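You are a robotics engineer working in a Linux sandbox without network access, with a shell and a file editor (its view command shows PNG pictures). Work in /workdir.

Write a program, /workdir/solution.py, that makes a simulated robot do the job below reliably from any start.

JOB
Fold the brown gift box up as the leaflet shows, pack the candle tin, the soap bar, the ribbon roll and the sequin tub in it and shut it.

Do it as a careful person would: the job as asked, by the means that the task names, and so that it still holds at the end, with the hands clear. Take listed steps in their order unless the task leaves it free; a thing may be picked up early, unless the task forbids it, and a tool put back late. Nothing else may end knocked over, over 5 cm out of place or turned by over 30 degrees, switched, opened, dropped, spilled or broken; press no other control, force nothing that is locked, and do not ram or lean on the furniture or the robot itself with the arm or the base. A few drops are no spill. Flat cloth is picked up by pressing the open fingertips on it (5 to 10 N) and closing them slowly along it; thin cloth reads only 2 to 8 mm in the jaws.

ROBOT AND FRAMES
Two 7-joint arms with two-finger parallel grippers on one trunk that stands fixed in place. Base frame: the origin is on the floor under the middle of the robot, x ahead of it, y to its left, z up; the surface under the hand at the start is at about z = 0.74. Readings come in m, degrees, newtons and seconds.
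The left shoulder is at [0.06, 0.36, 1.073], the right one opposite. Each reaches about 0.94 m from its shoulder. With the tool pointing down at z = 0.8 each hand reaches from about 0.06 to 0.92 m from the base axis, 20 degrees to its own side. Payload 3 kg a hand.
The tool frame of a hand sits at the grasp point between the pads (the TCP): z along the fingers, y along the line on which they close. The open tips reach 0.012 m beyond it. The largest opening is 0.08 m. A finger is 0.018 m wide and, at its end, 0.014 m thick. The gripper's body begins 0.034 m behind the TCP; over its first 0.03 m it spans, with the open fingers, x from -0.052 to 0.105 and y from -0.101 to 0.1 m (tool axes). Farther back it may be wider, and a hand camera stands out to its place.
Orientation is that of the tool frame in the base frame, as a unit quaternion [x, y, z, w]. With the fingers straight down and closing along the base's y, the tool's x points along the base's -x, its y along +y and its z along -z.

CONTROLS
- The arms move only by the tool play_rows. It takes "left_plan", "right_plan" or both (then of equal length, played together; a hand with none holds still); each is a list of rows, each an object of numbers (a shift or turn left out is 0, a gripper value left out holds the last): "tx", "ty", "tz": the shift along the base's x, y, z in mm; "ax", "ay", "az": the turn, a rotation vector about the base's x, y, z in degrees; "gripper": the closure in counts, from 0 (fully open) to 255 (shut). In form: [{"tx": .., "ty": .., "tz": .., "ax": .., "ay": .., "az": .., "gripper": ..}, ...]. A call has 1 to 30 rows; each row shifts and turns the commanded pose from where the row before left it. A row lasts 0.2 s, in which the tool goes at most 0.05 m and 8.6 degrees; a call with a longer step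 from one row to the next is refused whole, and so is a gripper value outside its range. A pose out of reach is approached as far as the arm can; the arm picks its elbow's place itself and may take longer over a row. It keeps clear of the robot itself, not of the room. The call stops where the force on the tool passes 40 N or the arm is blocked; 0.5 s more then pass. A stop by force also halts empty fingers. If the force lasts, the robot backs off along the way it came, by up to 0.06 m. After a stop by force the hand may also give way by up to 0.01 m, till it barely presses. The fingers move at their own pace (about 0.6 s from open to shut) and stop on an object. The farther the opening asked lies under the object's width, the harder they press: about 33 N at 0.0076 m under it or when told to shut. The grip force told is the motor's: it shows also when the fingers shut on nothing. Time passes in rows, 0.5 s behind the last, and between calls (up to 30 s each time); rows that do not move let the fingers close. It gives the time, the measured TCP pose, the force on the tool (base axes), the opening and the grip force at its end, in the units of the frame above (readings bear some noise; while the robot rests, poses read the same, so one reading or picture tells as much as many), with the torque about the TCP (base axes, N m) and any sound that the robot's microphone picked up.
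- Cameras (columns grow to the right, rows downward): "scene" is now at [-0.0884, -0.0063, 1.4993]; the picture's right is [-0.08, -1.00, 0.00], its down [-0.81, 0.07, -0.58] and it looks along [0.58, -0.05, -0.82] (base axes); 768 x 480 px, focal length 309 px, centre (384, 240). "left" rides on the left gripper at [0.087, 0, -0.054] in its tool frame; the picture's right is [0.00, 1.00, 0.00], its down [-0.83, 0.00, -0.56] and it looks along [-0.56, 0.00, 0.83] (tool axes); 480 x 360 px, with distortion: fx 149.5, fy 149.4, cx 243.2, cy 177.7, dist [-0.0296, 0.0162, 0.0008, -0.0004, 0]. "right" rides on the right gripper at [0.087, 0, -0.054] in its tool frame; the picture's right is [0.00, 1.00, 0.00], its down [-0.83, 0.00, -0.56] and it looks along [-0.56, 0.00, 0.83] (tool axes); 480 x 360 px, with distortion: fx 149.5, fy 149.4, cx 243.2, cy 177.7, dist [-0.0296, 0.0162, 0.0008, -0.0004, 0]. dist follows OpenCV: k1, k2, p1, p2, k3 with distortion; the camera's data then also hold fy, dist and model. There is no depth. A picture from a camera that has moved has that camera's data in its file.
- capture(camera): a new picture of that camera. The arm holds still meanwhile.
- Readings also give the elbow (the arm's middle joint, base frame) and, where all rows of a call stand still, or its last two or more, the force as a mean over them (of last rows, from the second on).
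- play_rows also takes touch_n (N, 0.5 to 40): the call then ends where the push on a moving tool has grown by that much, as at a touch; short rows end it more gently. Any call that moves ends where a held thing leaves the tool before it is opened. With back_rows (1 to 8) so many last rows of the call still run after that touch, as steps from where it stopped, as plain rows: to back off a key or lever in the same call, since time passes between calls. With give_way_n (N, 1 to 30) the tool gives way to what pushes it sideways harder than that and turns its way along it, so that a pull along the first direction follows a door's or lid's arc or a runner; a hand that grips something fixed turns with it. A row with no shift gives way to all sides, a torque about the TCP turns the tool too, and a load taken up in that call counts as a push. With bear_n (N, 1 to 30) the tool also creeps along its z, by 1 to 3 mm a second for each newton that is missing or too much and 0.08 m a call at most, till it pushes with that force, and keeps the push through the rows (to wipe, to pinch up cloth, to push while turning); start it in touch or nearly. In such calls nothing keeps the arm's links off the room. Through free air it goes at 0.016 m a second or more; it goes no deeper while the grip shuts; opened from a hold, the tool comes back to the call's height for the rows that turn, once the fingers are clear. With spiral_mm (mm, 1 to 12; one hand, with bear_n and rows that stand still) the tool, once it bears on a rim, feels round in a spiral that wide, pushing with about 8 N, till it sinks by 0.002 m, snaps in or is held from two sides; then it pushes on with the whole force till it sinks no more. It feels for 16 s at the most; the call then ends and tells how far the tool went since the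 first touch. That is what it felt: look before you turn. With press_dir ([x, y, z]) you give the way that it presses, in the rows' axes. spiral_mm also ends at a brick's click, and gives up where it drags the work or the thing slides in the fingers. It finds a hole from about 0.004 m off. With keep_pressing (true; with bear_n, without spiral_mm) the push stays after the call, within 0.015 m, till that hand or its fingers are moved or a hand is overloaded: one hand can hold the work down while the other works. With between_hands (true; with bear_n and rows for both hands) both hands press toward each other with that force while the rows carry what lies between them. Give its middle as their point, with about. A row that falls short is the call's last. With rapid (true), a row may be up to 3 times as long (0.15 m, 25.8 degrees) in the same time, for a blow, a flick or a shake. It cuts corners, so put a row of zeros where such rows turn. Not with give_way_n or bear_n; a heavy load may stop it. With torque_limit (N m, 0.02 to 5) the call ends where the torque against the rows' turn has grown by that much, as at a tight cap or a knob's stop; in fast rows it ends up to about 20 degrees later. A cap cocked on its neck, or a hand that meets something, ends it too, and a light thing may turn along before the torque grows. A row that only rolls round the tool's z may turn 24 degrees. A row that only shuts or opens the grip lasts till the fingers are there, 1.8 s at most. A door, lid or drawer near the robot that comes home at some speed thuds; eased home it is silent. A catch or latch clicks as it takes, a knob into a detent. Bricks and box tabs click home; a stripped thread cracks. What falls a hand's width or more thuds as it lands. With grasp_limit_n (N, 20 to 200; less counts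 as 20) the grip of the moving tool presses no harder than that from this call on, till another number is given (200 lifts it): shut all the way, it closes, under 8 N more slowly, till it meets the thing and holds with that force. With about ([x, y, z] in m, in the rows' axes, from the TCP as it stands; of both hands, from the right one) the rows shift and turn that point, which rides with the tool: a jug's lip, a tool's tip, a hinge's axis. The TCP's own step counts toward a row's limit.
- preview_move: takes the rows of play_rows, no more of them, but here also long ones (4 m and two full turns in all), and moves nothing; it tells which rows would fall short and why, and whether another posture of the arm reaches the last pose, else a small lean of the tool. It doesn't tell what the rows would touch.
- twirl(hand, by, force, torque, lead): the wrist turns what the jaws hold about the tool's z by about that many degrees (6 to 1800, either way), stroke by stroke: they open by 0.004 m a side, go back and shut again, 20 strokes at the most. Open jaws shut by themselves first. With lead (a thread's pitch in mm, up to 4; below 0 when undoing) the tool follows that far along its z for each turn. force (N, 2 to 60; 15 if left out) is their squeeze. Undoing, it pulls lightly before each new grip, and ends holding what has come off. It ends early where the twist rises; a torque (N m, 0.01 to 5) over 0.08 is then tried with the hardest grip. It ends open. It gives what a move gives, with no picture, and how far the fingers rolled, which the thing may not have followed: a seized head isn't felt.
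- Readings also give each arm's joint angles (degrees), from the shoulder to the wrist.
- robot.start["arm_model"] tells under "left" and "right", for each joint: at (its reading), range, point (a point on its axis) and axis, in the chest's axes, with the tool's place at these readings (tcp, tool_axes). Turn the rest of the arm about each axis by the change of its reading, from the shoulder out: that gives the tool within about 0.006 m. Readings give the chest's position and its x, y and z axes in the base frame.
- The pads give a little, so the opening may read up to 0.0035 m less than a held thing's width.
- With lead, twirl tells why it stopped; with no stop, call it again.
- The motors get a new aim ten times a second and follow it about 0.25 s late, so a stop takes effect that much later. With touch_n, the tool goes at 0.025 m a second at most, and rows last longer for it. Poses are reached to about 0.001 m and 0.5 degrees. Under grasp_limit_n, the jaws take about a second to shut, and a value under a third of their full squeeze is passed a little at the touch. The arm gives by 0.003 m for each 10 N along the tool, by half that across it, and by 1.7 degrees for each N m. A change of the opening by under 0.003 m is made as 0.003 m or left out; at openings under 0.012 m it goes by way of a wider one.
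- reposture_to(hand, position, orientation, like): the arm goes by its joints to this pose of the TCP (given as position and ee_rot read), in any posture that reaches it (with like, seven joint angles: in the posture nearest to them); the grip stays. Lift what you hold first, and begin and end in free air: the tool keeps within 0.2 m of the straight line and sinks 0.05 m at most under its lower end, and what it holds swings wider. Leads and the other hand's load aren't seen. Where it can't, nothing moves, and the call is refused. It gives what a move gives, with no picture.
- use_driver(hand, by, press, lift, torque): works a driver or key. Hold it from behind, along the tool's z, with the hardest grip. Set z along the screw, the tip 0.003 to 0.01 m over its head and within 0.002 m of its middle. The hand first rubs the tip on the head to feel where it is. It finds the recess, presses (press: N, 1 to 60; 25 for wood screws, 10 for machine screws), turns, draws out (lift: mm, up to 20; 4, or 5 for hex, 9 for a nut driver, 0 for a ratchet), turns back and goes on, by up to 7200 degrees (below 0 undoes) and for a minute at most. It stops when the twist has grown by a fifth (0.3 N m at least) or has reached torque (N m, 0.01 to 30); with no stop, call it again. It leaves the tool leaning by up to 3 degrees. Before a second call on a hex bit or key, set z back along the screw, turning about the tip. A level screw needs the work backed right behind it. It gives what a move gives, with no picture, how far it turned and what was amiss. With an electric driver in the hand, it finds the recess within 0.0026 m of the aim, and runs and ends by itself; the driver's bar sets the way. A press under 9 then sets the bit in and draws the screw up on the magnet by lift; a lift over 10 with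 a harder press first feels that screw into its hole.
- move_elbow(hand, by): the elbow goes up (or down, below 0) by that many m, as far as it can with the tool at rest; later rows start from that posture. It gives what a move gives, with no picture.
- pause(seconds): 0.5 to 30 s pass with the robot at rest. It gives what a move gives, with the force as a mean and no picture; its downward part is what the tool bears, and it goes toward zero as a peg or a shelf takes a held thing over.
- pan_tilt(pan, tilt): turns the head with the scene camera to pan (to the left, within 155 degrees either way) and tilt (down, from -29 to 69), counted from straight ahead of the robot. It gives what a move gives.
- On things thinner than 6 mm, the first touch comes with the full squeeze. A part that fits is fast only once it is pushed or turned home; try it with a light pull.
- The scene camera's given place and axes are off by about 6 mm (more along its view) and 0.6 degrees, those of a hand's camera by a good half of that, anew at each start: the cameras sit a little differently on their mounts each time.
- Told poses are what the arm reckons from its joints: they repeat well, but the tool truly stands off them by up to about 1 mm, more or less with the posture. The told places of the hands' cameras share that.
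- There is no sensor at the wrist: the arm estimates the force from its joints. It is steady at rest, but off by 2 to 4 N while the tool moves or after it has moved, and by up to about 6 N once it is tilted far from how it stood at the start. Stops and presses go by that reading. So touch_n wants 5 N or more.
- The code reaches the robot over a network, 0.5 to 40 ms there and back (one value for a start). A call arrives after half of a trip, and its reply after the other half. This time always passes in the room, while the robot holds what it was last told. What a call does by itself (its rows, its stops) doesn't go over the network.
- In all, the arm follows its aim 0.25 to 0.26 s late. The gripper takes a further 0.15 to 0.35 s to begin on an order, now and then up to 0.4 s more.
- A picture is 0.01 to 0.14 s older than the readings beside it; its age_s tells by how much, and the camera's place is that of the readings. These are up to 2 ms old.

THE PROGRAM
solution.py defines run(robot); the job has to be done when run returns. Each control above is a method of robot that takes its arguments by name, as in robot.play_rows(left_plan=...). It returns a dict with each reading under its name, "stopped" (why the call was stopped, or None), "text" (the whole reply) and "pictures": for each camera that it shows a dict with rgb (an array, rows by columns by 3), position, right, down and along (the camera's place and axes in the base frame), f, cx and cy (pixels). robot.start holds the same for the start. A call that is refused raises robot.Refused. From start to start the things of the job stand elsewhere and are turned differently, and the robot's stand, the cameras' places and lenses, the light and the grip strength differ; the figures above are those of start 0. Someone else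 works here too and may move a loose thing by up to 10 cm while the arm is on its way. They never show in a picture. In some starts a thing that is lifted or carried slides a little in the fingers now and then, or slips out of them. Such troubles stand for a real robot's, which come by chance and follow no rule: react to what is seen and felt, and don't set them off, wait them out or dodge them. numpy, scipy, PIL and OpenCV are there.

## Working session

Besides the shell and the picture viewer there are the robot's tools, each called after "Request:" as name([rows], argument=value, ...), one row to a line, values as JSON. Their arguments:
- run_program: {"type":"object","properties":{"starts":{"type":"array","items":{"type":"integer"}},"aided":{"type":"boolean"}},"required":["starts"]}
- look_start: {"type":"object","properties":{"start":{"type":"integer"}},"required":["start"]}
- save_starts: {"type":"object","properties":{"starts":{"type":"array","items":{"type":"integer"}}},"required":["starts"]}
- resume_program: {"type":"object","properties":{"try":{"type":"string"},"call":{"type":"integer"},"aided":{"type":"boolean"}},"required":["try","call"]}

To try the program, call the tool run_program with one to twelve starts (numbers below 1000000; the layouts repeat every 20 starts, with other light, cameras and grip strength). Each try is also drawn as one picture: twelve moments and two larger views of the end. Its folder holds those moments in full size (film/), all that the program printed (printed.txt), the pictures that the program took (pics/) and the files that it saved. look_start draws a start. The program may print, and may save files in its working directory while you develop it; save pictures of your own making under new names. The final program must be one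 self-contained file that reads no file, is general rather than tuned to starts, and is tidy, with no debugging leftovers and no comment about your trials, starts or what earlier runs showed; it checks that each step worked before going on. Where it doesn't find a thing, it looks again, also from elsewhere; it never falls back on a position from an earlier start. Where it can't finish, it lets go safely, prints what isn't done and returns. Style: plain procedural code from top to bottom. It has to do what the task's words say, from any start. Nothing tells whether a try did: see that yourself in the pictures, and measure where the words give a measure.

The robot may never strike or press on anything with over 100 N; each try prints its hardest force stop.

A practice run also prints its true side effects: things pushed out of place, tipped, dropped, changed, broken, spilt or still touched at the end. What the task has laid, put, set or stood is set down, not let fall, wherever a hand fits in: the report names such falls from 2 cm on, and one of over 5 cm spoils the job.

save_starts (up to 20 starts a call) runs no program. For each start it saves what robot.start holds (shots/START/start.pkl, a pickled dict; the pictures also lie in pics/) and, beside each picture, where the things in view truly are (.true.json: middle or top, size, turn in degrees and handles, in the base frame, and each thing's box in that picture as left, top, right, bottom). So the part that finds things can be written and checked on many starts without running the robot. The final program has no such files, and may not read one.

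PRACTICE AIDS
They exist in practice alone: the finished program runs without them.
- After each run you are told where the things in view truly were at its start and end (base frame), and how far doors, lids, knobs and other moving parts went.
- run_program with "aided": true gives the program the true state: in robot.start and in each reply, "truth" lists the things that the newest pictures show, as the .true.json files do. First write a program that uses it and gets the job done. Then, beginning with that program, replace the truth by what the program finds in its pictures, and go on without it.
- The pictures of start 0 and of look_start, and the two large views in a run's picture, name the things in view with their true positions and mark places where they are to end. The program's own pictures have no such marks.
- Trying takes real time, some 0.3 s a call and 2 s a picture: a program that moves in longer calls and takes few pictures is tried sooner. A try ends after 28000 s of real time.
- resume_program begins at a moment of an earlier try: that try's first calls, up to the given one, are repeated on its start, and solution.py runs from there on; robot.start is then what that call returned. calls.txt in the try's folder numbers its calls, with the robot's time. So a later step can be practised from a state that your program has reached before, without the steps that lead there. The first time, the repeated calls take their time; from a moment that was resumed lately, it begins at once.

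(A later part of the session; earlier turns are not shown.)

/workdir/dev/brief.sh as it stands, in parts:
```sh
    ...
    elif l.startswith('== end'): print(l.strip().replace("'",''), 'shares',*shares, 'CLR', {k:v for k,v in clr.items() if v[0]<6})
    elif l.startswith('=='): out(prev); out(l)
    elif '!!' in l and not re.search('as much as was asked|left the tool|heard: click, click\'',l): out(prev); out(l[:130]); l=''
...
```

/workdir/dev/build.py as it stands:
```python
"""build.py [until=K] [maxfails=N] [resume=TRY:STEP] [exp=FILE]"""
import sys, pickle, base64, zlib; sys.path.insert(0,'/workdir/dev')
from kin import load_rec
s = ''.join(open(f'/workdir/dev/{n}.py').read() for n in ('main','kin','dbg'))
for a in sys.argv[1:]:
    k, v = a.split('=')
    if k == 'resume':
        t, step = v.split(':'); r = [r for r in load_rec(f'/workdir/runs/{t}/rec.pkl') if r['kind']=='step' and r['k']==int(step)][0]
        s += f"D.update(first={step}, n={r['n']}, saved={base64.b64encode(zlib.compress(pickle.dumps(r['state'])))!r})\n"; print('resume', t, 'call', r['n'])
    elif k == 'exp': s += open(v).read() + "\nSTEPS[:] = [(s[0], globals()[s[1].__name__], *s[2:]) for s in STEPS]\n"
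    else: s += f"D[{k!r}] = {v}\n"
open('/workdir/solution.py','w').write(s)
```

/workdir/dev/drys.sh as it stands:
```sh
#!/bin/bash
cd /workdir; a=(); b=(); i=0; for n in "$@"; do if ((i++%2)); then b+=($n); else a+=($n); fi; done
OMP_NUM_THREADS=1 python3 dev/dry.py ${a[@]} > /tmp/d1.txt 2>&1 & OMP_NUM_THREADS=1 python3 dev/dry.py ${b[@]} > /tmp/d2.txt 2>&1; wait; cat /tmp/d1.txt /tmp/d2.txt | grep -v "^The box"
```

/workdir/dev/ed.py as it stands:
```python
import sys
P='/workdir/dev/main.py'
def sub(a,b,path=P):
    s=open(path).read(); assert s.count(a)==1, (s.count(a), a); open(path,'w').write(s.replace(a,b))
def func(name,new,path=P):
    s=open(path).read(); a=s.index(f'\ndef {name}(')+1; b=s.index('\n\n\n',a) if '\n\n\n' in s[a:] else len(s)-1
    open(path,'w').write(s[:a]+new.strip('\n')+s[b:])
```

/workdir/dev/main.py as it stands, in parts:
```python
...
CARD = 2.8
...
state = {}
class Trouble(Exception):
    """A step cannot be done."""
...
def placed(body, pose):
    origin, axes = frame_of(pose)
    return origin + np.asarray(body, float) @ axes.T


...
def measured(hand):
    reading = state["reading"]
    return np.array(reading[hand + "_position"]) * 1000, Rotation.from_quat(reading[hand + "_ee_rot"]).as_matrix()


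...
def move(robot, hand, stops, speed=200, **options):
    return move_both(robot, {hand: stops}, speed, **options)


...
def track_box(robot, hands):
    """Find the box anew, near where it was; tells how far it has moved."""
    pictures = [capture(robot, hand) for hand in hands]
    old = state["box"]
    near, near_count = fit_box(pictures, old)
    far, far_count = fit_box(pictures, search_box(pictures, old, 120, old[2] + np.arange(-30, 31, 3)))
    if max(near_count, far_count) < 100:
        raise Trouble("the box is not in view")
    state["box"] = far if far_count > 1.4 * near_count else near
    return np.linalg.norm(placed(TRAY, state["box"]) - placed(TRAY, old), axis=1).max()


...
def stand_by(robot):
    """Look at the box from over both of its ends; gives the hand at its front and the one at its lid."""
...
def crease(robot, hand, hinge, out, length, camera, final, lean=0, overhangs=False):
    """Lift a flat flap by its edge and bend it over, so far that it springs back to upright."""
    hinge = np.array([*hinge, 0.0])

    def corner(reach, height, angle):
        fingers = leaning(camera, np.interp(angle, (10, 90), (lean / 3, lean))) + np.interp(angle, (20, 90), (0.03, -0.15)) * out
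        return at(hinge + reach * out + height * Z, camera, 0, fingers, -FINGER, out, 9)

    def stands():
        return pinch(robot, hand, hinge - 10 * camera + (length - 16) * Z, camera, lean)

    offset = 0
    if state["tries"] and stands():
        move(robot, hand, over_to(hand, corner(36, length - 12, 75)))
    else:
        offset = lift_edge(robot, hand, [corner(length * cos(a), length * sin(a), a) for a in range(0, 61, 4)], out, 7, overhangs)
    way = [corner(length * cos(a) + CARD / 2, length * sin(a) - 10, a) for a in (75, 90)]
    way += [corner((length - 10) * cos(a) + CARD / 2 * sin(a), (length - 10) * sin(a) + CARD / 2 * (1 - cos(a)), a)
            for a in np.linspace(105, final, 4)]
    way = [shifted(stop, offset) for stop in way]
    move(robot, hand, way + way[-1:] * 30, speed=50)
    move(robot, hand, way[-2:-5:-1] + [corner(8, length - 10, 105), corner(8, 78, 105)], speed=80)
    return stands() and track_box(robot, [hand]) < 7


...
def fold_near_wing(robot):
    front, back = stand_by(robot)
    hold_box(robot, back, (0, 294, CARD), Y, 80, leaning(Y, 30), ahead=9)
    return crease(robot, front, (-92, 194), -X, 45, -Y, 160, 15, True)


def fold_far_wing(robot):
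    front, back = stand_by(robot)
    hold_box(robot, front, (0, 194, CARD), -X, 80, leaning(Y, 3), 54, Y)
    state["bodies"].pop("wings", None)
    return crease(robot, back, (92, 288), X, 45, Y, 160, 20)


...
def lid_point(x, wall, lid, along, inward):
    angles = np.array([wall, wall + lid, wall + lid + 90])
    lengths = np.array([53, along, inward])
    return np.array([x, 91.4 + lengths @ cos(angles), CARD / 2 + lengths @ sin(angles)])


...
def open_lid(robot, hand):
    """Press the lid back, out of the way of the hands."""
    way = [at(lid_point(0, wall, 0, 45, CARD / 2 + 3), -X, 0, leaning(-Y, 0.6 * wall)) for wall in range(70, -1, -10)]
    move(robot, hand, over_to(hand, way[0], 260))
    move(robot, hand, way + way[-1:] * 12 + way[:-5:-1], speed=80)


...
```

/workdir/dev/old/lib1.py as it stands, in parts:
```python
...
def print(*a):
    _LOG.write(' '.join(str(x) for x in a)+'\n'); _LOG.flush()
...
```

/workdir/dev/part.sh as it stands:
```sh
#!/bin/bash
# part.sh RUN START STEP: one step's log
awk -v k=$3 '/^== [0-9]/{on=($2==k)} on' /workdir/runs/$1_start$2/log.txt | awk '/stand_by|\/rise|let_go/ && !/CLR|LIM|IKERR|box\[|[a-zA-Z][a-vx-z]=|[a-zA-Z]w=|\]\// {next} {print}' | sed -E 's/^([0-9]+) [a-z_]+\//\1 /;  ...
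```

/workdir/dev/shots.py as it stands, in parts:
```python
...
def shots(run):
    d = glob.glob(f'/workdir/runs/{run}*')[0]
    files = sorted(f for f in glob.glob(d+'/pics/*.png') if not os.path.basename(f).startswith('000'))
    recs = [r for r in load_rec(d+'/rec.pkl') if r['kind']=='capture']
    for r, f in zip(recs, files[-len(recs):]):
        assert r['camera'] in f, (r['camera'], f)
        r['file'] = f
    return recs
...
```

Request:
run_program(starts=[7,13], aided=true)

```text
start 7: the program ran to its end; ended at 372 s after 231 calls; force stops 1, the hardest at 40 N; side effects: none; picture: runs/070_start7/film.png
truly, at the start (base frame, m): brown gift box middle [0.684, -0.043, 0.741], turned -17.0 degrees; candle tin middle [0.677, -0.326, 0.753], turned 0.0 degrees; brown gift box inside top [0.685, -0.041, 0.743], turned -17.0 degrees; soap bar middle [0.706, -0.418, 0.752], turned -162.0 degrees; ribbon roll middle [0.677, 0.436, 0.75], turned 160.0 degrees; sequin tub middle [0.639, 0.35, 0.752], turned 156.0 degrees; brown gift box inner wall middle [0.631, -0.212, 0.741], turned to -0.0 degrees (shut 90.0, open 0.0); brown gift box wall top middle [0.64, -0.184, 0.741], turned to -0.0 degrees (shut 90.0, open 0.0); brown gift box left front ear middle [0.532, -0.118, 0.741], turned to -0.0 degrees (shut 90.0, open 0.0); brown gift box front wall middle [0.649, -0.155, 0.741], turned to -0.0 degrees (shut 90.0, open 0.0); brown gift box left lid wing middle [0.647, 0.215, 0.741], turned to 0.0 degrees (shut 90.0, open 0.0); brown gift box left back ear middle [0.602, 0.106, 0.741], turned to 0.0 degrees (shut 90.0, open 0.0); brown gift box right front ear middle [0.766, -0.192, 0.741], turned to -0.0 degrees (shut 90.0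, open 0.0); brown gift box left side middle [0.567, -0.006, 0.741], turned to 0.0 degrees (shut 90.0, open 0.0); brown gift box lid middle [0.754, 0.178, 0.741], turned to 0.0 degrees (shut 90.0, open 0.0); brown gift box back wall middle [0.72, 0.07, 0.741], turned to -0.0 degrees (shut 90.0, open 0.0)
truly, at the end (base frame, m): brown gift box middle [0.631, -0.06, 0.742], turned -1.0 degrees; candle tin middle [0.602, -0.427, 0.753], turned 0.0 degrees; brown gift box inside top [0.631, -0.058, 0.743], turned -1.0 degrees; soap bar middle [0.706, -0.418, 0.752], turned -162.0 degrees; ribbon roll middle [0.677, 0.436, 0.75], turned 160.0 degrees; sequin tub middle [0.602, 0.51, 0.752], turned 156.0 degrees; brown gift box left front ear middle [0.515, -0.17, 0.768], turned to -36.3 degrees (shut 90.0, open 0.0); brown gift box left side middle [0.534, -0.058, 0.768], turned to 89.3 degrees (shut 90.0, open 0.0); brown gift box back wall middle [0.632, 0.059, 0.742], turned to 0.0 degrees (shut 90.0, open 0.0); brown gift box right back ear middle [0.747, 0.05, 0.768], turned to -38.3 degrees (shut 90.0, open 0.0); brown gift box right side middle [0.728, -0.061, 0.768], turned to 89.4 degrees (shut 90.0, open 0.0); brown gift box left back ear middle [0.518, 0.054, 0.768], turned to -36.3 degrees (shut 90.0, open 0.0); brown gift box front wall middle [0.629, -0.178, 0.742], turned to 0.0 degrees (shut 90.0, open 0.0); brown gift box wall top middle [0.629, -0.208, 0.742], turned to -0.0 degrees (shut 90.0, open 0.0); brown gift box inner wall middle [0.628, -0.237, 0.742], turned to -0.0 degrees (shut 90.0, open 0.0); brown gift box lid middle [0.634, 0.172, 0.742], turned to -0.0 degrees (shut 90.0, open 0.0)
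truly, parts that move: brown gift box inner wall turns from 90 (shut) to 0 (open) degrees: -0 at the start, -0 to -0 on the way, -0 at the end; brown gift box wall top turns from 90 (shut) to 0 (open) degrees: -0 at the start, -0 to -0 on the way, -0 at the end; brown gift box left front ear turns from 90 (shut) to 0 (open) degrees: -0 at the start, -68.2 to -0 on the way, -36.3 at the end; brown gift box front wall turns from 90 (shut) to 0 (open) degrees: -0 at the start, -0 to -0 on the way, 0 at the end; brown gift box left lid wing turns from 90 (shut) to 0 (open) degrees: 0 at the start, 0 to 0 on the way, 0 at the end; brown gift box left back ear turns from 90 (shut) to 0 (open) degrees: 0 at the start, -68.1 to 0 on the way, -36.3 at the end; brown gift box right front ear turns from 90 (shut) to 0 (open) degrees: -0 at the start, -68.5 to -0 on the way, -38.3 at the end; brown gift box left side turns from 90 (shut) to 0 (open) degrees: 0 at the start, -1 to 157.8 on the way, 89.3 at the end

start 13: the program ran to its end; ended at 325 s after 204 calls; force stops 0; side effects: none; picture: runs/070_start13/film.png
truly, at the start (base frame, m): brown gift box middle [0.539, -0.04, 0.741], turned -16.0 degrees; candle tin middle [0.602, -0.44, 0.753], turned -171.0 degrees; brown gift box inside top [0.54, -0.039, 0.743], turned -16.0 degrees; soap bar middle [0.711, -0.321, 0.752], turned -165.0 degrees; ribbon roll middle [0.621, 0.365, 0.75], turned -38.0 degrees; sequin tub middle [0.488, 0.364, 0.752], turned -28.0 degrees; brown gift box right front ear middle [0.626, -0.187, 0.741], turned to -0.0 degrees (shut 90.0, open 0.0); brown gift box lid middle [0.602, 0.182, 0.741], turned to 0.0 degrees (shut 90.0, open 0.0); brown gift box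 inner wall middle [0.491, -0.211, 0.741], turned to -0.0 degrees (shut 90.0, open 0.0); brown gift box wall top middle [0.499, -0.183, 0.741], turned to -0.0 degrees (shut 90.0, open 0.0); brown gift box front wall middle [0.507, -0.154, 0.741], turned to -0.0 degrees (shut 90.0, open 0.0); brown gift box back wall middle [0.571, 0.074, 0.741], turned to -0.0 degrees (shut 90.0, open 0.0); brown gift box left lid wing middle [0.494, 0.216, 0.741], turned to 0.0 degrees (shut 90.0, open 0.0); brown gift box left back ear middle [0.452, 0.106, 0.741], turned to 0.0 degrees (shut 90.0, open 0.0); brown gift box right lid wing middle [0.711, 0.155, 0.741], turned to 0.0 degrees (shut 90.0, open 0.0); brown gift box right side middle [0.658, -0.074, 0.741], turned to 0.0 degrees (shut 90.0, open 0.0)
truly, at the end (base frame, m): brown gift box middle [0.494, -0.024, 0.742], turned -2.0 degrees; candle tin middle [0.602, -0.44, 0.753], turned -171.0 degrees; brown gift box inside top [0.494, -0.023, 0.743], turned -2.0 degrees; soap bar middle [0.71, -0.391, 0.752], turned -90.0 degrees; ribbon roll middle [0.62, 0.484, 0.75], turned -38.0 degrees; sequin tub middle [0.485, 0.483, 0.752], turned -28.0 degrees; brown gift box right front ear middle [0.605, -0.139, 0.768], turned to -39.8 degrees (shut 90.0, open 0.0); brown gift box right side middle [0.59, -0.027, 0.768], turned to 90.5 degrees (shut 90.0, open 0.0); brown gift box back wall middle [0.498, 0.094, 0.742], turned to -0.0 degrees (shut 90.0, open 0.0); brown gift box left back ear middle [0.375, 0.097, 0.742], turned to 0.0 degrees (shut 90.0, open 0.0); brown gift box front wall middle [0.49, -0.143, 0.742], turned to 0.0 degrees (shut 90.0, open 0.0); brown gift box left side middle [0.371, -0.02, 0.742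], turned to 0.0 degrees (shut 90.0, open 0.0); brown gift box right back ear middle [0.613, 0.083, 0.768], turned to -39.7 degrees (shut 90.0, open 0.0); brown gift box wall top middle [0.489, -0.172, 0.742], turned to -0.0 degrees (shut 90.0, open 0.0); brown gift box inner wall middle [0.488, -0.202, 0.742], turned to -0.0 degrees (shut 90.0, open 0.0); brown gift box lid middle [0.502, 0.207, 0.741], turned to 0.0 degrees (shut 90.0, open 0.0)
truly, parts that move: brown gift box right front ear turns from 90 (shut) to 0 (open) degrees: -0 at the start, -70.3 to -0 on the way, -39.8 at the end; brown gift box lid turns from 90 (shut) to 0 (open) degrees: 0 at the start, 0 to 0 on the way, 0 at the end; brown gift box inner wall turns from 90 (shut) to 0 (open) degrees: -0 at the start, -0 to -0 on the way, -0 at the end; brown gift box wall top turns from 90 (shut) to 0 (open) degrees: -0 at the start, -0 to -0 on the way, -0 at the end; brown gift box front wall turns from 90 (shut) to 0 (open) degrees: -0 at the start, -0 to -0 on the way, 0 at the end; brown gift box back wall turns from 90 (shut) to 0 (open) degrees: -0 at the start, -0 to -0 on the way, -0 at the end; brown gift box left lid wing turns from 90 (shut) to 0 (open) degrees: 0 at the start, 0 to 0 on the way, 0 at the end; brown gift box left back ear turns from 90 (shut) to 0 (open) degrees: 0 at the start, 0 to 0.1 on the way, 0 at the end
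```

```bash
cd /workdir; dev/brief.sh
```

```text
## 070_start13
== 6 fold_side 1
   track moved 11.9 pose [501.6 -34.2 -1.9] err [4.8 -8.0 -0.1] Rbe=-35 Rfe=-35 Rs=88
   track moved 11.9 pose [501.6 -34.2 -1.9] err [4.8 -8.0 -0.1] Rbe=-35 Rfe=-35 Rs=88
   == FAILED
   track moved 10.1 pose [496.8 -25.5 -1.7] err [0.5 0.0 0.1] Rfe=-35 Rs=88
   track moved 9.0 pose [500.9 -31.8 -2.2] err [4.8 -6.2 -0.3] Rbe=-39 Rfe=-39
   track moved 9.0 pose [500.9 -31.8 -2.2] err [4.8 -6.2 -0.3] Rbe=-39 Rfe=-39
   == FAILED
   track moved 9.1 pose [496.0 -25.4 -1.8] err [0.1 0.1 0.2] Rfe=-39
   track moved 8.8 pose [499.2 -32.4 -2.1] err [3.9 -7.0 -0.3] Rbe=-39 Rfe=-39
   track moved 8.8 pose [499.2 -32.4 -2.1] err [3.9 -7.0 -0.3] Rbe=-39 Rfe=-39
   == FAILED
   track moved 9.2 pose [495.3 -24.9 -1.8] err [0.5 0.2 -0.0] Rfe=-39
   track moved 9.2 pose [499.9 -30.5 -2.5] err [5.0 -5.9 -0.5] Rbe=-40 Rfe=-40
   track moved 9.2 pose [499.9 -30.5 -2.5] err [5.0 -5.9 -0.5] Rbe=-40 Rfe=-40
   == FAILED
== end {Rfe: -39.8, Rs: 90.5, bw: -0.0, Lbe: 0.0, fw: 0.0, Ls: 0.0, Rbe: -39.7, top: -0.0, in: -0.0, lid: 0.0} shares CLR {}
## 070_start7
== 6 fold_side 1
   110 set_jaws t=172 r [94.9 -70.4 50.3] F[0.9 0.3 0.0] w=2.4 (hold F[2.3 -1.3 2.2]) Rs=89 box[-1.6 -3.1 -0.7]
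   !! ['stopped in row 1 (left hand): the force on the tool passed its limit at 40 N (the readings are from after the stop); the co
   track moved 11.3 pose [644.6 -63.4 1.1] err [8.4 -0.2 2.3] Rbe=-16 Rfe=-16 Rs=87
   track moved 11.3 pose [644.6 -63.4 1.1] err [8.4 -0.2 2.3] Rbe=-16 Rfe=-16 Rs=87
   == FAILED
   track moved 10.8 pose [637.2 -63.3 -0.7] err [2.1 -1.0 0.5] Rfe=-16 Rs=87
   track moved 7.5 pose [639.7 -66.4 -1.8] err [4.5 -4.0 -0.7] Rbe=-36 Rfe=-36
   track moved 7.5 pose [639.7 -66.4 -1.8] err [4.5 -4.0 -0.7] Rbe=-36 Rfe=-36
   == FAILED
   track moved 8.4 pose [634.4 -62.2 -1.1] err [0.1 -0.7 0.3] Rfe=-36
   track moved 11.0 pose [641.7 -64.7 -2.6] err [7.6 -3.1 -1.4] Rbe=-38 Rfe=-38 Rs=88
   track moved 11.0 pose [641.7 -64.7 -2.6] err [7.6 -3.1 -1.4] Rbe=-38 Rfe=-38 Rs=88
   == FAILED
   track moved 11.9 pose [633.5 -61.8 -1.1] err [0.3 -0.7 0.1] Rfe=-38 Rs=88
   track moved 5.9 pose [638.1 -62.4 -1.9] err [4.9 -1.3 -0.7] Rbe=-38 Rfe=-38
== 7 fold_side -1
   track moved 8.3 pose [631.3 -60.6 -1.2] err [0.1 -0.5 0.0] Rfe=-38
   223 rise t=368 r [-96.4 -70.3 90.9] F[0.0 -0.1 -2.9] w=39.6
   == TROUBLE the box is not in view
== end {Lfe: -36.3, Ls: 89.3, bw: 0.0, Rbe: -38.3, Rs: 89.4, Lbe: -36.3, fw: 0.0, top: -0.0, in: -0.0, lid: -0.0} shares CLR {}
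```

```bash
cd /workdir; dev/py - <<'E'
from ed import *
sub('''    return stands() and track_box(robot, [hand]) < 7''','''    upright, folded_at = stands(), placed(hinge, state["box"])
    stand_by(robot)
    return upright and math.dist(folded_at, placed(hinge, state["box"])) < 7''')
E
dev/part.sh 070 7 6 | head -28;  python3 dev/build.py maxfails=4
```

```text
== 6 fold_side 1
  track moved 0.2 pose [637.9 -60.1 -0.6] err [-0.4 0.0 0.0]
88 hold l [-24.8 69.5 23.0] F[1.5 1.0 -0.1] w=80.1
89 hold l [-25.5 70.0 15.0] F[2.8 -1.6 13.9] w=79.7
90 hold_box l [-25.5 70.0 14.9] F[1.8 -2.0 22.9] w=79.7
  track moved 0.5 pose [637.7 -59.9 -0.5] err [-0.6 0.2 0.1]
92 set_jaws r [-0.6 -170.6 142.2] F[0.1 -1.6 -1.4] w=0.0
93 lift_edge r [170.9 -69.7 19.2] F[1.1 -1.2 -0.7] w=0.0
94 lift_edge r [171.1 -69.5 12.9] F[-0.4 -2.6 3.5] w=0.0
95 lift_edge r [161.3 -71.0 12.9] F[8.9 0.5 -1.3] w=0.0
96 lift_edge r [158.0 -72.3 13.3] F[12.6 -2.8 -2.4] w=0.0 box[-2.2 -0.4 -0.9]
97 lift_edge r [156.1 -73.5 14.5] F[14.8 -2.6 -3.3] w=0.0 (hold F[-4.1 1.3 26.9])
98 lift_edge r [149.7 -74.0 35.8] F[12.8 -4.0 -3.0] w=0.0 Rs=26
99 lift_edge r [160.5 -70.1 15.8] F[1.2 -0.7 -1.5] w=0.0 Rs=7
100 lift_edge r [160.5 -70.2 12.9] F[3.1 0.3 2.3] w=0.0
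101 lift_edge r [160.3 -70.2 12.9] F[3.1 0.5 1.8] w=0.0
102 lift_edge r [154.9 -70.2 13.4] F[8.3 0.6 -0.3] w=0.0
103 lift_edge r [152.4 -71.1 15.2] F[15.4 -0.3 1.1] w=0.0 Rs=9 box[-4.2 -0.4 -1.7]
104 lift_edge r [150.7 -72.2 15.1] F[16.8 -2.0 0.9] w=0.0
105 lift_edge r [122.5 -71.6 57.5] F[5.3 -1.0 -3.3] w=0.0 Rs=68
106 crease r [65.8 -70.4 34.4] F[-2.5 1.1 17.4] w=0.0 Rbe=-32 Rfe=-32 Rs=148 CLR 11 8.18 8.25
107 crease r [65.5 -70.5 33.2] F[-3.1 1.3 15.7] w=0.0 Rbe=-40 Rfe=-40 Rs=150 CLR 12 8.18 8.25
108 crease r [118.9 -72.4 89.9] F[0.6 0.6 -1.7] w=0.0 Rbe=-16 Rfe=-16 Rs=87 CLR 21 8.18 8.25
109 pinch r [95.2 -70.9 50.1] F[0.5 0.9 -0.5] w=56.1
110 set_jaws r [94.9 -70.4 50.3] F[0.9 0.3 0.0] w=2.4 (hold F[2.3 -1.3 2.2]) Rs=89 box[-1.6 -3.1 -0.7]
  !! ['stopped in row 1 (left hand): the force on the tool passed its limit at 40 N 
111 set_jaws l [-26.7 70.3 15.0] F[-1.4 0.8 27.9] w=80.1
112 set_jaws r [95.5 -70.2 50.3] F[-2.2 -2.6 2.2] w=2.6
```

Request:
run_program(starts=[7,13], aided=true)

```text
start 7: the program ran to its end; ended at 915 s after 538 calls; force stops 1, the hardest at 42 N; side effects: none; picture: runs/071_start7/film.png
truly, at the start (base frame, m): brown gift box middle [0.684, -0.043, 0.741], turned -17.0 degrees; candle tin middle [0.677, -0.326, 0.753], turned 0.0 degrees; brown gift box inside top [0.685, -0.041, 0.743], turned -17.0 degrees; soap bar middle [0.706, -0.418, 0.752], turned -162.0 degrees; ribbon roll middle [0.677, 0.436, 0.75], turned 160.0 degrees; sequin tub middle [0.639, 0.35, 0.752], turned 156.0 degrees; brown gift box inner wall middle [0.631, -0.212, 0.741], turned to -0.0 degrees (shut 90.0, open 0.0); brown gift box wall top middle [0.64, -0.184, 0.741], turned to -0.0 degrees (shut 90.0, open 0.0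); brown gift box left front ear middle [0.532, -0.118, 0.741], turned to -0.0 degrees (shut 90.0, open 0.0); brown gift box front wall middle [0.649, -0.155, 0.741], turned to -0.0 degrees (shut 90.0, open 0.0); brown gift box left lid wing middle [0.647, 0.215, 0.741], turned to 0.0 degrees (shut 90.0, open 0.0); brown gift box left back ear middle [0.602, 0.106, 0.741], turned to 0.0 degrees (shut 90.0, open 0.0); brown gift box right front ear middle [0.766, -0.192, 0.741], turned to -0.0 degrees (shut 90.0, open 0.0); brown gift box left side middle [0.567, -0.006, 0.741], turned to 0.0 degrees (shut 90.0, open 0.0); brown gift box lid middle [0.754, 0.178, 0.741], turned to 0.0 degrees (shut 90.0, open 0.0); brown gift box back wall middle [0.72, 0.07, 0.741], turned to -0.0 degrees (shut 90.0, open 0.0)
truly, at the end (base frame, m): brown gift box middle [0.631, -0.068, 0.741], turned -1.0 degrees; candle tin middle [0.667, -0.099, 0.756], turned 29.0 degrees; brown gift box inside top [0.631, -0.066, 0.743], turned -1.0 degrees; soap bar middle [0.593, -0.094, 0.755], turned -91.0 degrees; ribbon roll middle [0.669, -0.03, 0.753], turned 160.0 degrees; sequin tub middle [0.594, -0.029, 0.755], turned 155.0 degrees; brown gift box wall top middle [0.63, -0.156, 0.795], turned to 87.7 degrees (shut 90.0, open 0.0); brown gift box front wall middle [0.63, -0.16, 0.768], turned to 89.5 degrees (shut 90.0, open 0.0); brown gift box inner wall middle [0.63, -0.153, 0.769], turned to 91.5 degrees (shut 90.0, open 0.0); brown gift box lid flap middle [0.635, 0.142, 0.937], turned to 78.5 degrees (shut 90.0, open 0.0); brown gift box lid middle [0.634, 0.111, 0.849], turned to 16.3 degrees (shut 90.0, open 0.0); brown gift box right lid wing middle [0.726, 0.094, 0.863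], turned to 88.6 degrees (shut 90.0, open 0.0); brown gift box right side middle [0.728, -0.069, 0.768], turned to 89.1 degrees (shut 90.0, open 0.0); brown gift box left side middle [0.535, -0.066, 0.768], turned to 91.4 degrees (shut 90.0, open 0.0); brown gift box left lid wing middle [0.539, 0.097, 0.863], turned to 81.0 degrees (shut 90.0, open 0.0); brown gift box right back ear middle [0.7, 0.019, 0.768], turned to 90.0 degrees (shut 90.0, open 0.0)
truly, parts that move: brown gift box inner wall turns from 90 (shut) to 0 (open) degrees: -0 at the start, -0 to 106.9 on the way, 91.5 at the end; brown gift box wall top turns from 90 (shut) to 0 (open) degrees: -0 at the start, -0 to 97.6 on the way, 87.7 at the end; brown gift box left front ear turns from 90 (shut) to 0 (open) degrees: -0 at the start, -68.4 to 156.5 on the way, 89.6 at the end; brown gift box front wall turns from 90 (shut) to 0 (open) degrees: -0 at the start, -0 to 90.5 on the way, 89.5 at the end; brown gift box left lid wing turns from 90 (shut) to 0 (open) degrees: 0 at the start, -0.4 to 139.2 on the way, 81 at the end; brown gift box left back ear turns from 90 (shut) to 0 (open) degrees: 0 at the start, -68.3 to 157.3 on the way, 89.6 at the end; brown gift box right front ear turns from 90 (shut) to 0 (open) degrees: -0 at the start, -36 to 154.9 on the way, 89.6 at the end; brown gift box left side turns from 90 (shut) to 0 (open) degrees: 0 at the start, -1.6 to 157.8 on the way, 91.4 at the end

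start 13: the program ran to its end; ended at 975 s after 558 calls; force stops 1, the hardest at 44 N; side effects: none; picture: runs/071_start13/film.png
truly, at the start (base frame, m): brown gift box middle [0.539, -0.04, 0.741], turned -16.0 degrees; candle tin middle [0.602, -0.44, 0.753], turned -171.0 degrees; brown gift box inside top [0.54, -0.039, 0.743], turned -16.0 degrees; soap bar middle [0.711, -0.321, 0.752], turned -165.0 degrees; ribbon roll middle [0.621, 0.365, 0.75], turned -38.0 degrees; sequin tub middle [0.488, 0.364, 0.752], turned -28.0 degrees; brown gift box right front ear middle [0.626, -0.187, 0.741], turned to -0.0 degrees (shut 90.0, open 0.0); brown gift box lid middle [0.602, 0.182, 0.741], turned to 0.0 degrees (shut 90.0, open 0.0); brown gift box inner wall middle [0.491, -0.211, 0.741], turned to -0.0 degrees (shut 90.0, open 0.0); brown gift box wall top middle [0.499, -0.183, 0.741], turned to -0.0 degrees (shut 90.0, open 0.0); brown gift box front wall middle [0.507, -0.154, 0.741], turned to -0.0 degrees (shut 90.0, open 0.0); brown gift box back wall middle [0.571, 0.074, 0.741], turned to -0.0 degrees (shut 90.0, open 0.0); brown gift box left lid wing middle [0.494, 0.216, 0.741], turned to 0.0 degrees (shut 90.0, open 0.0); brown gift box left back ear middle [0.452, 0.106, 0.741], turned to 0.0 degrees (shut 90.0, open 0.0); brown gift box right lid wing middle [0.711, 0.155, 0.741], turned to 0.0 degrees (shut 90.0, open 0.0); brown gift box right side middle [0.658, -0.074, 0.741], turned to 0.0 degrees (shut 90.0, open 0.0)
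truly, at the end (base frame, m): brown gift box middle [0.49, -0.031, 0.741], turned -1.0 degrees; candle tin middle [0.523, -0.063, 0.756], turned -172.0 degrees; brown gift box inside top [0.49, -0.029, 0.743], turned -1.0 degrees; soap bar middle [0.451, -0.06, 0.755], turned -91.0 degrees; ribbon roll middle [0.525, 0.009, 0.753], turned -6.0 degrees; sequin tub middle [0.453, 0.008, 0.755], turned -29.0 degrees; brown gift box wall top middle [0.488, -0.119, 0.795], turned to 89.8 degrees (shut 90.0, open 0.0); brown gift box front wall middle [0.488, -0.122, 0.768], turned to 89.5 degrees (shut 90.0, open 0.0); brown gift box inner wall middle [0.488, -0.115, 0.768], turned to 89.4 degrees (shut 90.0, open 0.0); brown gift box lid flap middle [0.492, 0.178, 0.937], turned to 79.6 degrees (shut 90.0, open 0.0); brown gift box lid middle [0.492, 0.148, 0.849], turned to 16.1 degrees (shut 90.0, open 0.0); brown gift box right lid wing middle [0.584, 0.131, 0.863], turned to 89.5 degrees (shut 90.0, open 0.0); brown gift box left side middle [0.393, -0.029, 0.768], turned to 90.4 degrees (shut 90.0, open 0.0); brown gift box right side middle [0.586, -0.032, 0.768], turned to 89.9 degrees (shut 90.0, open 0.0); brown gift box left lid wing middle [0.396, 0.134, 0.863], turned to 80.5 degrees (shut 90.0, open 0.0); brown gift box right back ear middle [0.558, 0.057, 0.768], turned to 90.1 degrees (shut 90.0, open 0.0)
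truly, parts that move: brown gift box right front ear turns from 90 (shut) to 0 (open) degrees: -0 at the start, -68.1 to 157 on the way, 89.6 at the end; brown gift box lid turns from 90 (shut) to 0 (open) degrees: 0 at the start, -1.2 to 39.5 on the way, 16.1 at the end; brown gift box inner wall turns from 90 (shut) to 0 (open) degrees: -0 at the start, -0 to 110.9 on the way, 89.4 at the end; brown gift box wall top turns from 90 (shut) to 0 (open) degrees: -0 at the start, -0 to 97.6 on the way, 89.8 at the end; brown gift box front wall turns from 90 (shut) to 0 (open) degrees: -0 at the start, -0 to 90 on the way, 89.5 at the end; brown gift box back wall turns from 90 (shut) to 0 (open) degrees: -0 at the start, -0.5 to 90.5 on the way, 90.5 at the end; brown gift box left lid wing turns from 90 (shut) to 0 (open) degrees: 0 at the start, 0 to 139.8 on the way, 80.5 at the end; brown gift box left back ear turns from 90 (shut) to 0 (open) degrees: 0 at the start, -70.9 to 157.3 on the way, 89.5 at the end
```

```bash
cd /workdir; sed -i "s/elif l.startswith('=='): out(prev); out(l)/elif l.startswith('=='): out(l)/" dev/brief.sh; dev/brief.sh
```

```text
## 071_start13
== 19 shut_lid
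   506 shut_lid t=898 l [4.4 72.5 113.6] F[0.1 0.8 4.2] w=80.1 (hold F[-2.0 0.3 1.6]) bw=90 lid=40
   !! ['stopped in row 17 (left hand): the force on the tool passed its limit at 44 N (the readings are from after the stop); the c
   == TROUBLE a hand met something
   == TROUBLE the box is not in view
   == TROUBLE the box is not in view
   == TROUBLE the box is not in view
== end {top: 89.8, fw: 89.5, in: 89.4, flap: 79.6, Lfe: 89.6, Rfe: 89.6, lid: 16.1, Rw: 89.5, Ls: 90.4, Rs: 89.9, Lw: 80.5, Rbe: 90.1} shares 0.88 CLR {}
## 071_start7
== 19 shut_lid
   track moved 2.6 pose [631.4 -63.4 -1.8] err [0.7 -2.5 -0.6] flap=78 in=92 top=88
   486 shut_lid t=838 l [5.3 80.9 97.4] F[2.1 1.3 1.8] w=79.6 (hold F[1.9 -0.0 3.0]) bw=90 lid=39 soap[-37.4 -31.8 15.0]/0 ribb[36.6 34.5 13.0]/0
   !! ['stopped in row 21 (left hand): the force on the tool passed its limit at 42 N (the readings are from after the stop); the c
   == TROUBLE a hand met something
   track moved 7.3 pose [633.2 -68.0 -0.8] err [1.9 -0.5 0.1] Lw=81 flap=78 lid=16 top=88
   == TROUBLE the box is not in view
   == TROUBLE the box is not in view
   == TROUBLE the box is not in view
== end {top: 87.7, fw: 89.5, in: 91.5, flap: 78.5, Rfe: 89.6, Lfe: 89.6, lid: 16.3, Rw: 88.6, Rs: 89.1, Ls: 91.4, Lw: 81.0, Rbe: 90.0} shares 1.00 CLR {'12': (2, '5.7', '6.3')}
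```

```bash
cd /workdir; dev/part.sh 071 13 11; dev/part.sh 071 7 11 | tail -12; dev/part.sh 071 13 19 | head -20;  dev/py - <<'E'
from shots import *
import cv2
recs = shots('071_start13')
ims=[cv2.imread(r['file']) for r in recs[-7:-3]]
print([(r['n'],r['camera'],r['where']) for r in recs[-7:-3]])
cv2.imwrite('/tmp/a.png', np.vstack([np.hstack(ims[:2]),np.hstack(ims[2:])]))
E
```

```text
== 11 fold_near_wing
  track moved 1.1 pose [494.0 -26.1 -1.2] err [0.9 -0.1 0.0]
286 hold l [-0.2 292.3 25.0] F[-0.2 0.6 0.4] w=79.6
287 hold l [-0.2 292.7 17.5] F[3.0 -3.9 25.8] w=79.6
288 hold_box l [-0.2 292.7 17.5] F[5.3 -4.9 28.6] w=79.6
  track moved 0.3 pose [494.1 -25.8 -1.2] err [1.0 -0.4 0.2]
290 set_jaws r [0.8 -169.9 142.3] F[0.4 0.0 0.7] w=0.0
291 lift_edge r [-158.9 202.1 19.3] F[-0.8 -0.4 0.6] w=0.0
292 lift_edge r [-157.8 201.7 5.0] F[0.2 -0.2 0.1] w=0.0
293 lift_edge r [-149.7 201.3 5.3] F[-5.8 -2.2 1.6] w=0.0
294 lift_edge r [-149.5 201.3 5.3] F[-7.8 -2.2 2.0] w=0.0
295 lift_edge r [-128.1 200.9 43.2] F[-5.7 1.3 2.3] w=0.0 Lw=61
296 crease r [-78.7 200.4 34.0] F[-10.5 -5.2 16.2] w=0.0 Lw=140
297 crease r [-78.7 200.4 33.9] F[-10.5 -5.0 16.1] w=0.0
298 crease r [-115.1 198.7 89.7] F[-0.9 -0.7 -0.7] w=0.0 Lw=82
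299 pinch r [-91.4 200.5 40.7] F[0.7 0.0 2.3] w=56.2
300 set_jaws r [-91.7 200.2 41.0] F[-2.9 -2.3 0.2] w=2.6 Lw=90
301 set_jaws r [-90.6 201.0 40.9] F[-1.0 0.4 0.0] w=39.5 Lw=82
  track moved 0.9 pose [493.8 -25.5 -1.0] err [0.6 -0.5 0.2] Lw=82
273 set_jaws r [1.3 -169.3 141.6] F[1.3 -0.3 0.2] w=0.0
274 lift_edge r [-159.6 201.9 18.4] F[1.5 0.8 -1.3] w=0.0
275 lift_edge r [-159.5 202.0 3.6] F[3.1 -0.5 -0.6] w=0.0
276 lift_edge r [-150.3 202.6 2.3] F[-3.3 -0.1 2.0] w=0.0
277 lift_edge r [-131.0 201.9 39.5] F[-5.3 3.2 -2.8] w=0.0 Lw=57
278 crease r [-79.7 201.2 33.2] F[-10.4 -4.5 15.8] w=0.0 (hold F[11.1 -4.1 24.4]) Lw=139
279 crease r [-79.7 201.2 33.2] F[-10.2 -4.3 15.6] w=0.0
280 crease r [-116.6 199.2 88.9] F[2.0 0.6 -2.6] w=0.0 Lw=82
281 pinch r [-92.5 200.5 40.2] F[1.1 0.0 -0.1] w=55.9
282 set_jaws r [-92.5 200.7 39.8] F[2.1 1.8 0.6] w=2.9 Lw=90
283 set_jaws r [-92.6 200.5 40.1] F[0.8 0.4 0.6] w=39.9 Lw=82
  track moved 1.5 pose [629.4 -58.4 -1.3] err [1.1 -0.8 0.1] Lw=82 in=92 top=88
== 19 shut_lid
  track moved 0.6 pose [490.8 -28.3 -0.4] err [0.5 0.2 -0.1] Lw=82 flap=80
499 hold r [-1.0 -98.1 78.1] F[-0.9 1.6 0.4] w=69.7
500 hold r [-1.6 -99.3 68.0] F[-1.7 0.8 9.5] w=69.7
501 hold_box r [-1.8 -99.3 67.9] F[-1.5 1.0 14.0] w=69.7
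  track moved 2.4 pose [490.7 -29.7 -0.9] err [0.4 -1.2 -0.6] flap=80
503 shut_lid l [-0.3 370.2 57.4] F[1.2 -1.5 0.4] w=0.0
504 shut_lid l [0.0 369.7 20.9] F[0.4 -1.0 -0.9] w=0.0
505 shut_lid l [-2.7 134.6 205.2] F[-0.4 2.4 0.2] w=0.0 lid=11
506 shut_lid l [4.4 72.5 113.6] F[0.1 0.8 4.2] w=80.1 (hold F[-2.0 0.3 1.6]) bw=90 lid=40
  !! ['stopped in row 17 (left hand): the force on the tool passed its limit at 44 N 
== TROUBLE a hand met something
508 rise l [4.3 73.0 129.6] F[0.7 -0.4 -1.7] w=79.8 Lw=80 lid=35
510 rise r [-1.2 -98.0 129.5] F[-1.7 0.1 -0.2] w=79.8 box[-0.7 -0.5 0.2]
== 19 shut_lid
511 stand_by l [19.1 370.7 161.0] F[1.6 -3.4 -0.9] w=79.8 lid=16
  track moved 2.2 pose [491.1 -30.0 -0.1] err [1.0 0.3 0.3] Lw=80 flap=80 lid=16
518 hold r [0.1 -96.7 77.6] F[-1.8 1.4 0.7] w=69.7
519 hold r [-0.4 -97.5 69.6] F[-0.8 2.4 12.6] w=69.7
520 hold_box r [-0.4 -97.5 69.5] F[-1.1 2.8 16.5] w=69.7
[(536, 'left', 'track_box/capture'), (546, 'left', 'track_box/capture'), (547, 'right', 'track_box/capture'), (551, 'left', 'track_box/capture')]
```

View /tmp/a.png

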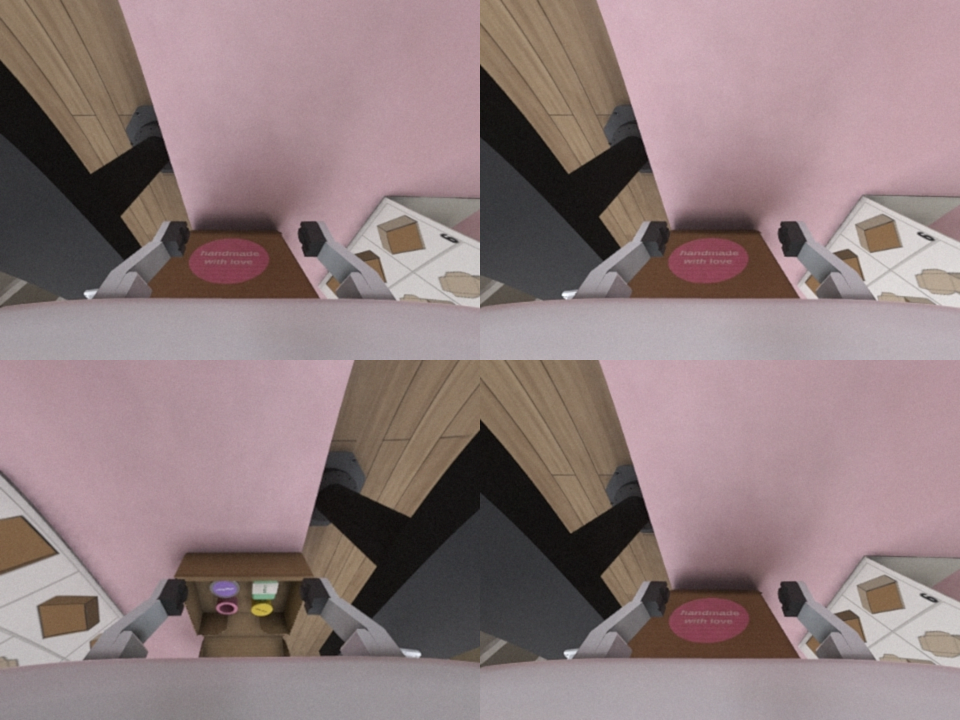

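```bash
cd /workdir; dev/py - <<'E'
from ed import *
sub('(-92, 194), -X, 45, -Y, 160, 15, True)','(-92, 208), -X, 45, -Y, 164, 10, True)')
sub('(92, 288), X, 45, Y, 160, 20)','(92, 288), X, 45, Y, 164, 20)')
sub('''    move(robot, hand, way + way[-1:] * 30, speed=50)
''','''    move(robot, hand, way + way[-1:] * 30, speed=50)
    bent = (measured(hand)[0] - way[-1][0])[2] < 7
''')
sub('return upright and math.dist(folded_at','return bent and upright and math.dist(folded_at')
sub('''    if max(near_count, far_count) < 100:
        raise Trouble("the box is not in view")
    state["box"] = far if far_count > 1.4 * near_count else near
''','''    if max(near_count, far_count) > 100:
        state["box"] = far if far_count > 1.4 * near_count else near
    elif len(pictures) > 1:
        raise Trouble("the box is not in view")
''')
sub('lid_point(0, wall, 0, 45, CARD / 2 + 3)','lid_point(0, wall, 0, 52 - wall / 10, CARD / 2 + 3)')
E
dev/part.sh 071 13 14 | tail -22; dev/drys.sh 0 7  | grep -E "###|11 fold"; python3 dev/build.py maxfails=4
```

```text
== 14 raise_back_wall
  track moved 0.5 pose [491.3 -28.0 -0.8] err [0.5 0.2 -0.3] Lw=82 flap=80
394 hold r [97.2 -58.3 72.5] F[-1.0 0.7 0.5] w=0.0
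395 hold r [96.8 -58.6 67.5] F[-1.5 0.4 21.7] w=0.0
396 hold_box r [97.4 -59.2 67.8] F[-1.8 0.9 13.7] w=0.0
  track moved 1.1 pose [492.0 -27.9 -0.6] err [1.3 0.2 -0.1] flap=80
398 raise_back_wall l [92.0 273.2 36.8] F[-1.2 0.5 1.2] w=30.4
399 set_jaws l [92.1 273.2 36.5] F[-2.0 0.1 0.9] w=2.9
400 raise_back_wall l [92.1 240.4 111.0] F[0.3 -0.2 1.4] w=2.9 lid=6
401 set_jaws l [92.1 241.7 110.1] F[-0.8 0.7 1.3] w=29.9 lid=-1
402 raise_back_wall l [-0.8 369.8 128.6] F[-0.3 -1.2 1.7] w=0.0
403 raise_back_wall l [-0.3 369.9 21.2] F[-0.9 0.3 -0.7] w=0.0
404 raise_back_wall l [-2.8 135.1 204.5] F[2.2 0.7 -0.7] w=0.0 lid=10
405 raise_back_wall l [-0.0 68.9 190.6] F[0.1 1.8 -2.0] w=0.0 lid=17
  card share 0.88
407 raise_back_wall l [0.1 310.5 49.7] F[0.9 -0.7 2.2] w=0.0 lid=3
408 raise_back_wall l [-0.5 370.1 21.0] F[0.1 -1.3 0.6] w=0.0 bw=35
409 open_lid l [-0.6 112.9 104.0] F[-0.8 3.2 2.0] w=0.0
410 open_lid l [-0.8 186.1 34.4] F[1.0 1.1 0.1] w=0.0 bw=1 lid=1
411 open_lid l [-0.7 170.8 65.7] F[-0.6 0.6 -0.6] w=0.0
#### start 0 edge 238 t 685 calls 423
   11 fold_near_wing | LIM 4 l4 | 219 hold_box/hold
   11 fold_near_wing | CLR 10 8.25 8.19 | 225 crease/lift_edge
#### start 7 edge 538 t 679 calls 422
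   11 fold_near_wing | CLR 10 8.25 8.19 | 224 crease/lift_edge
```

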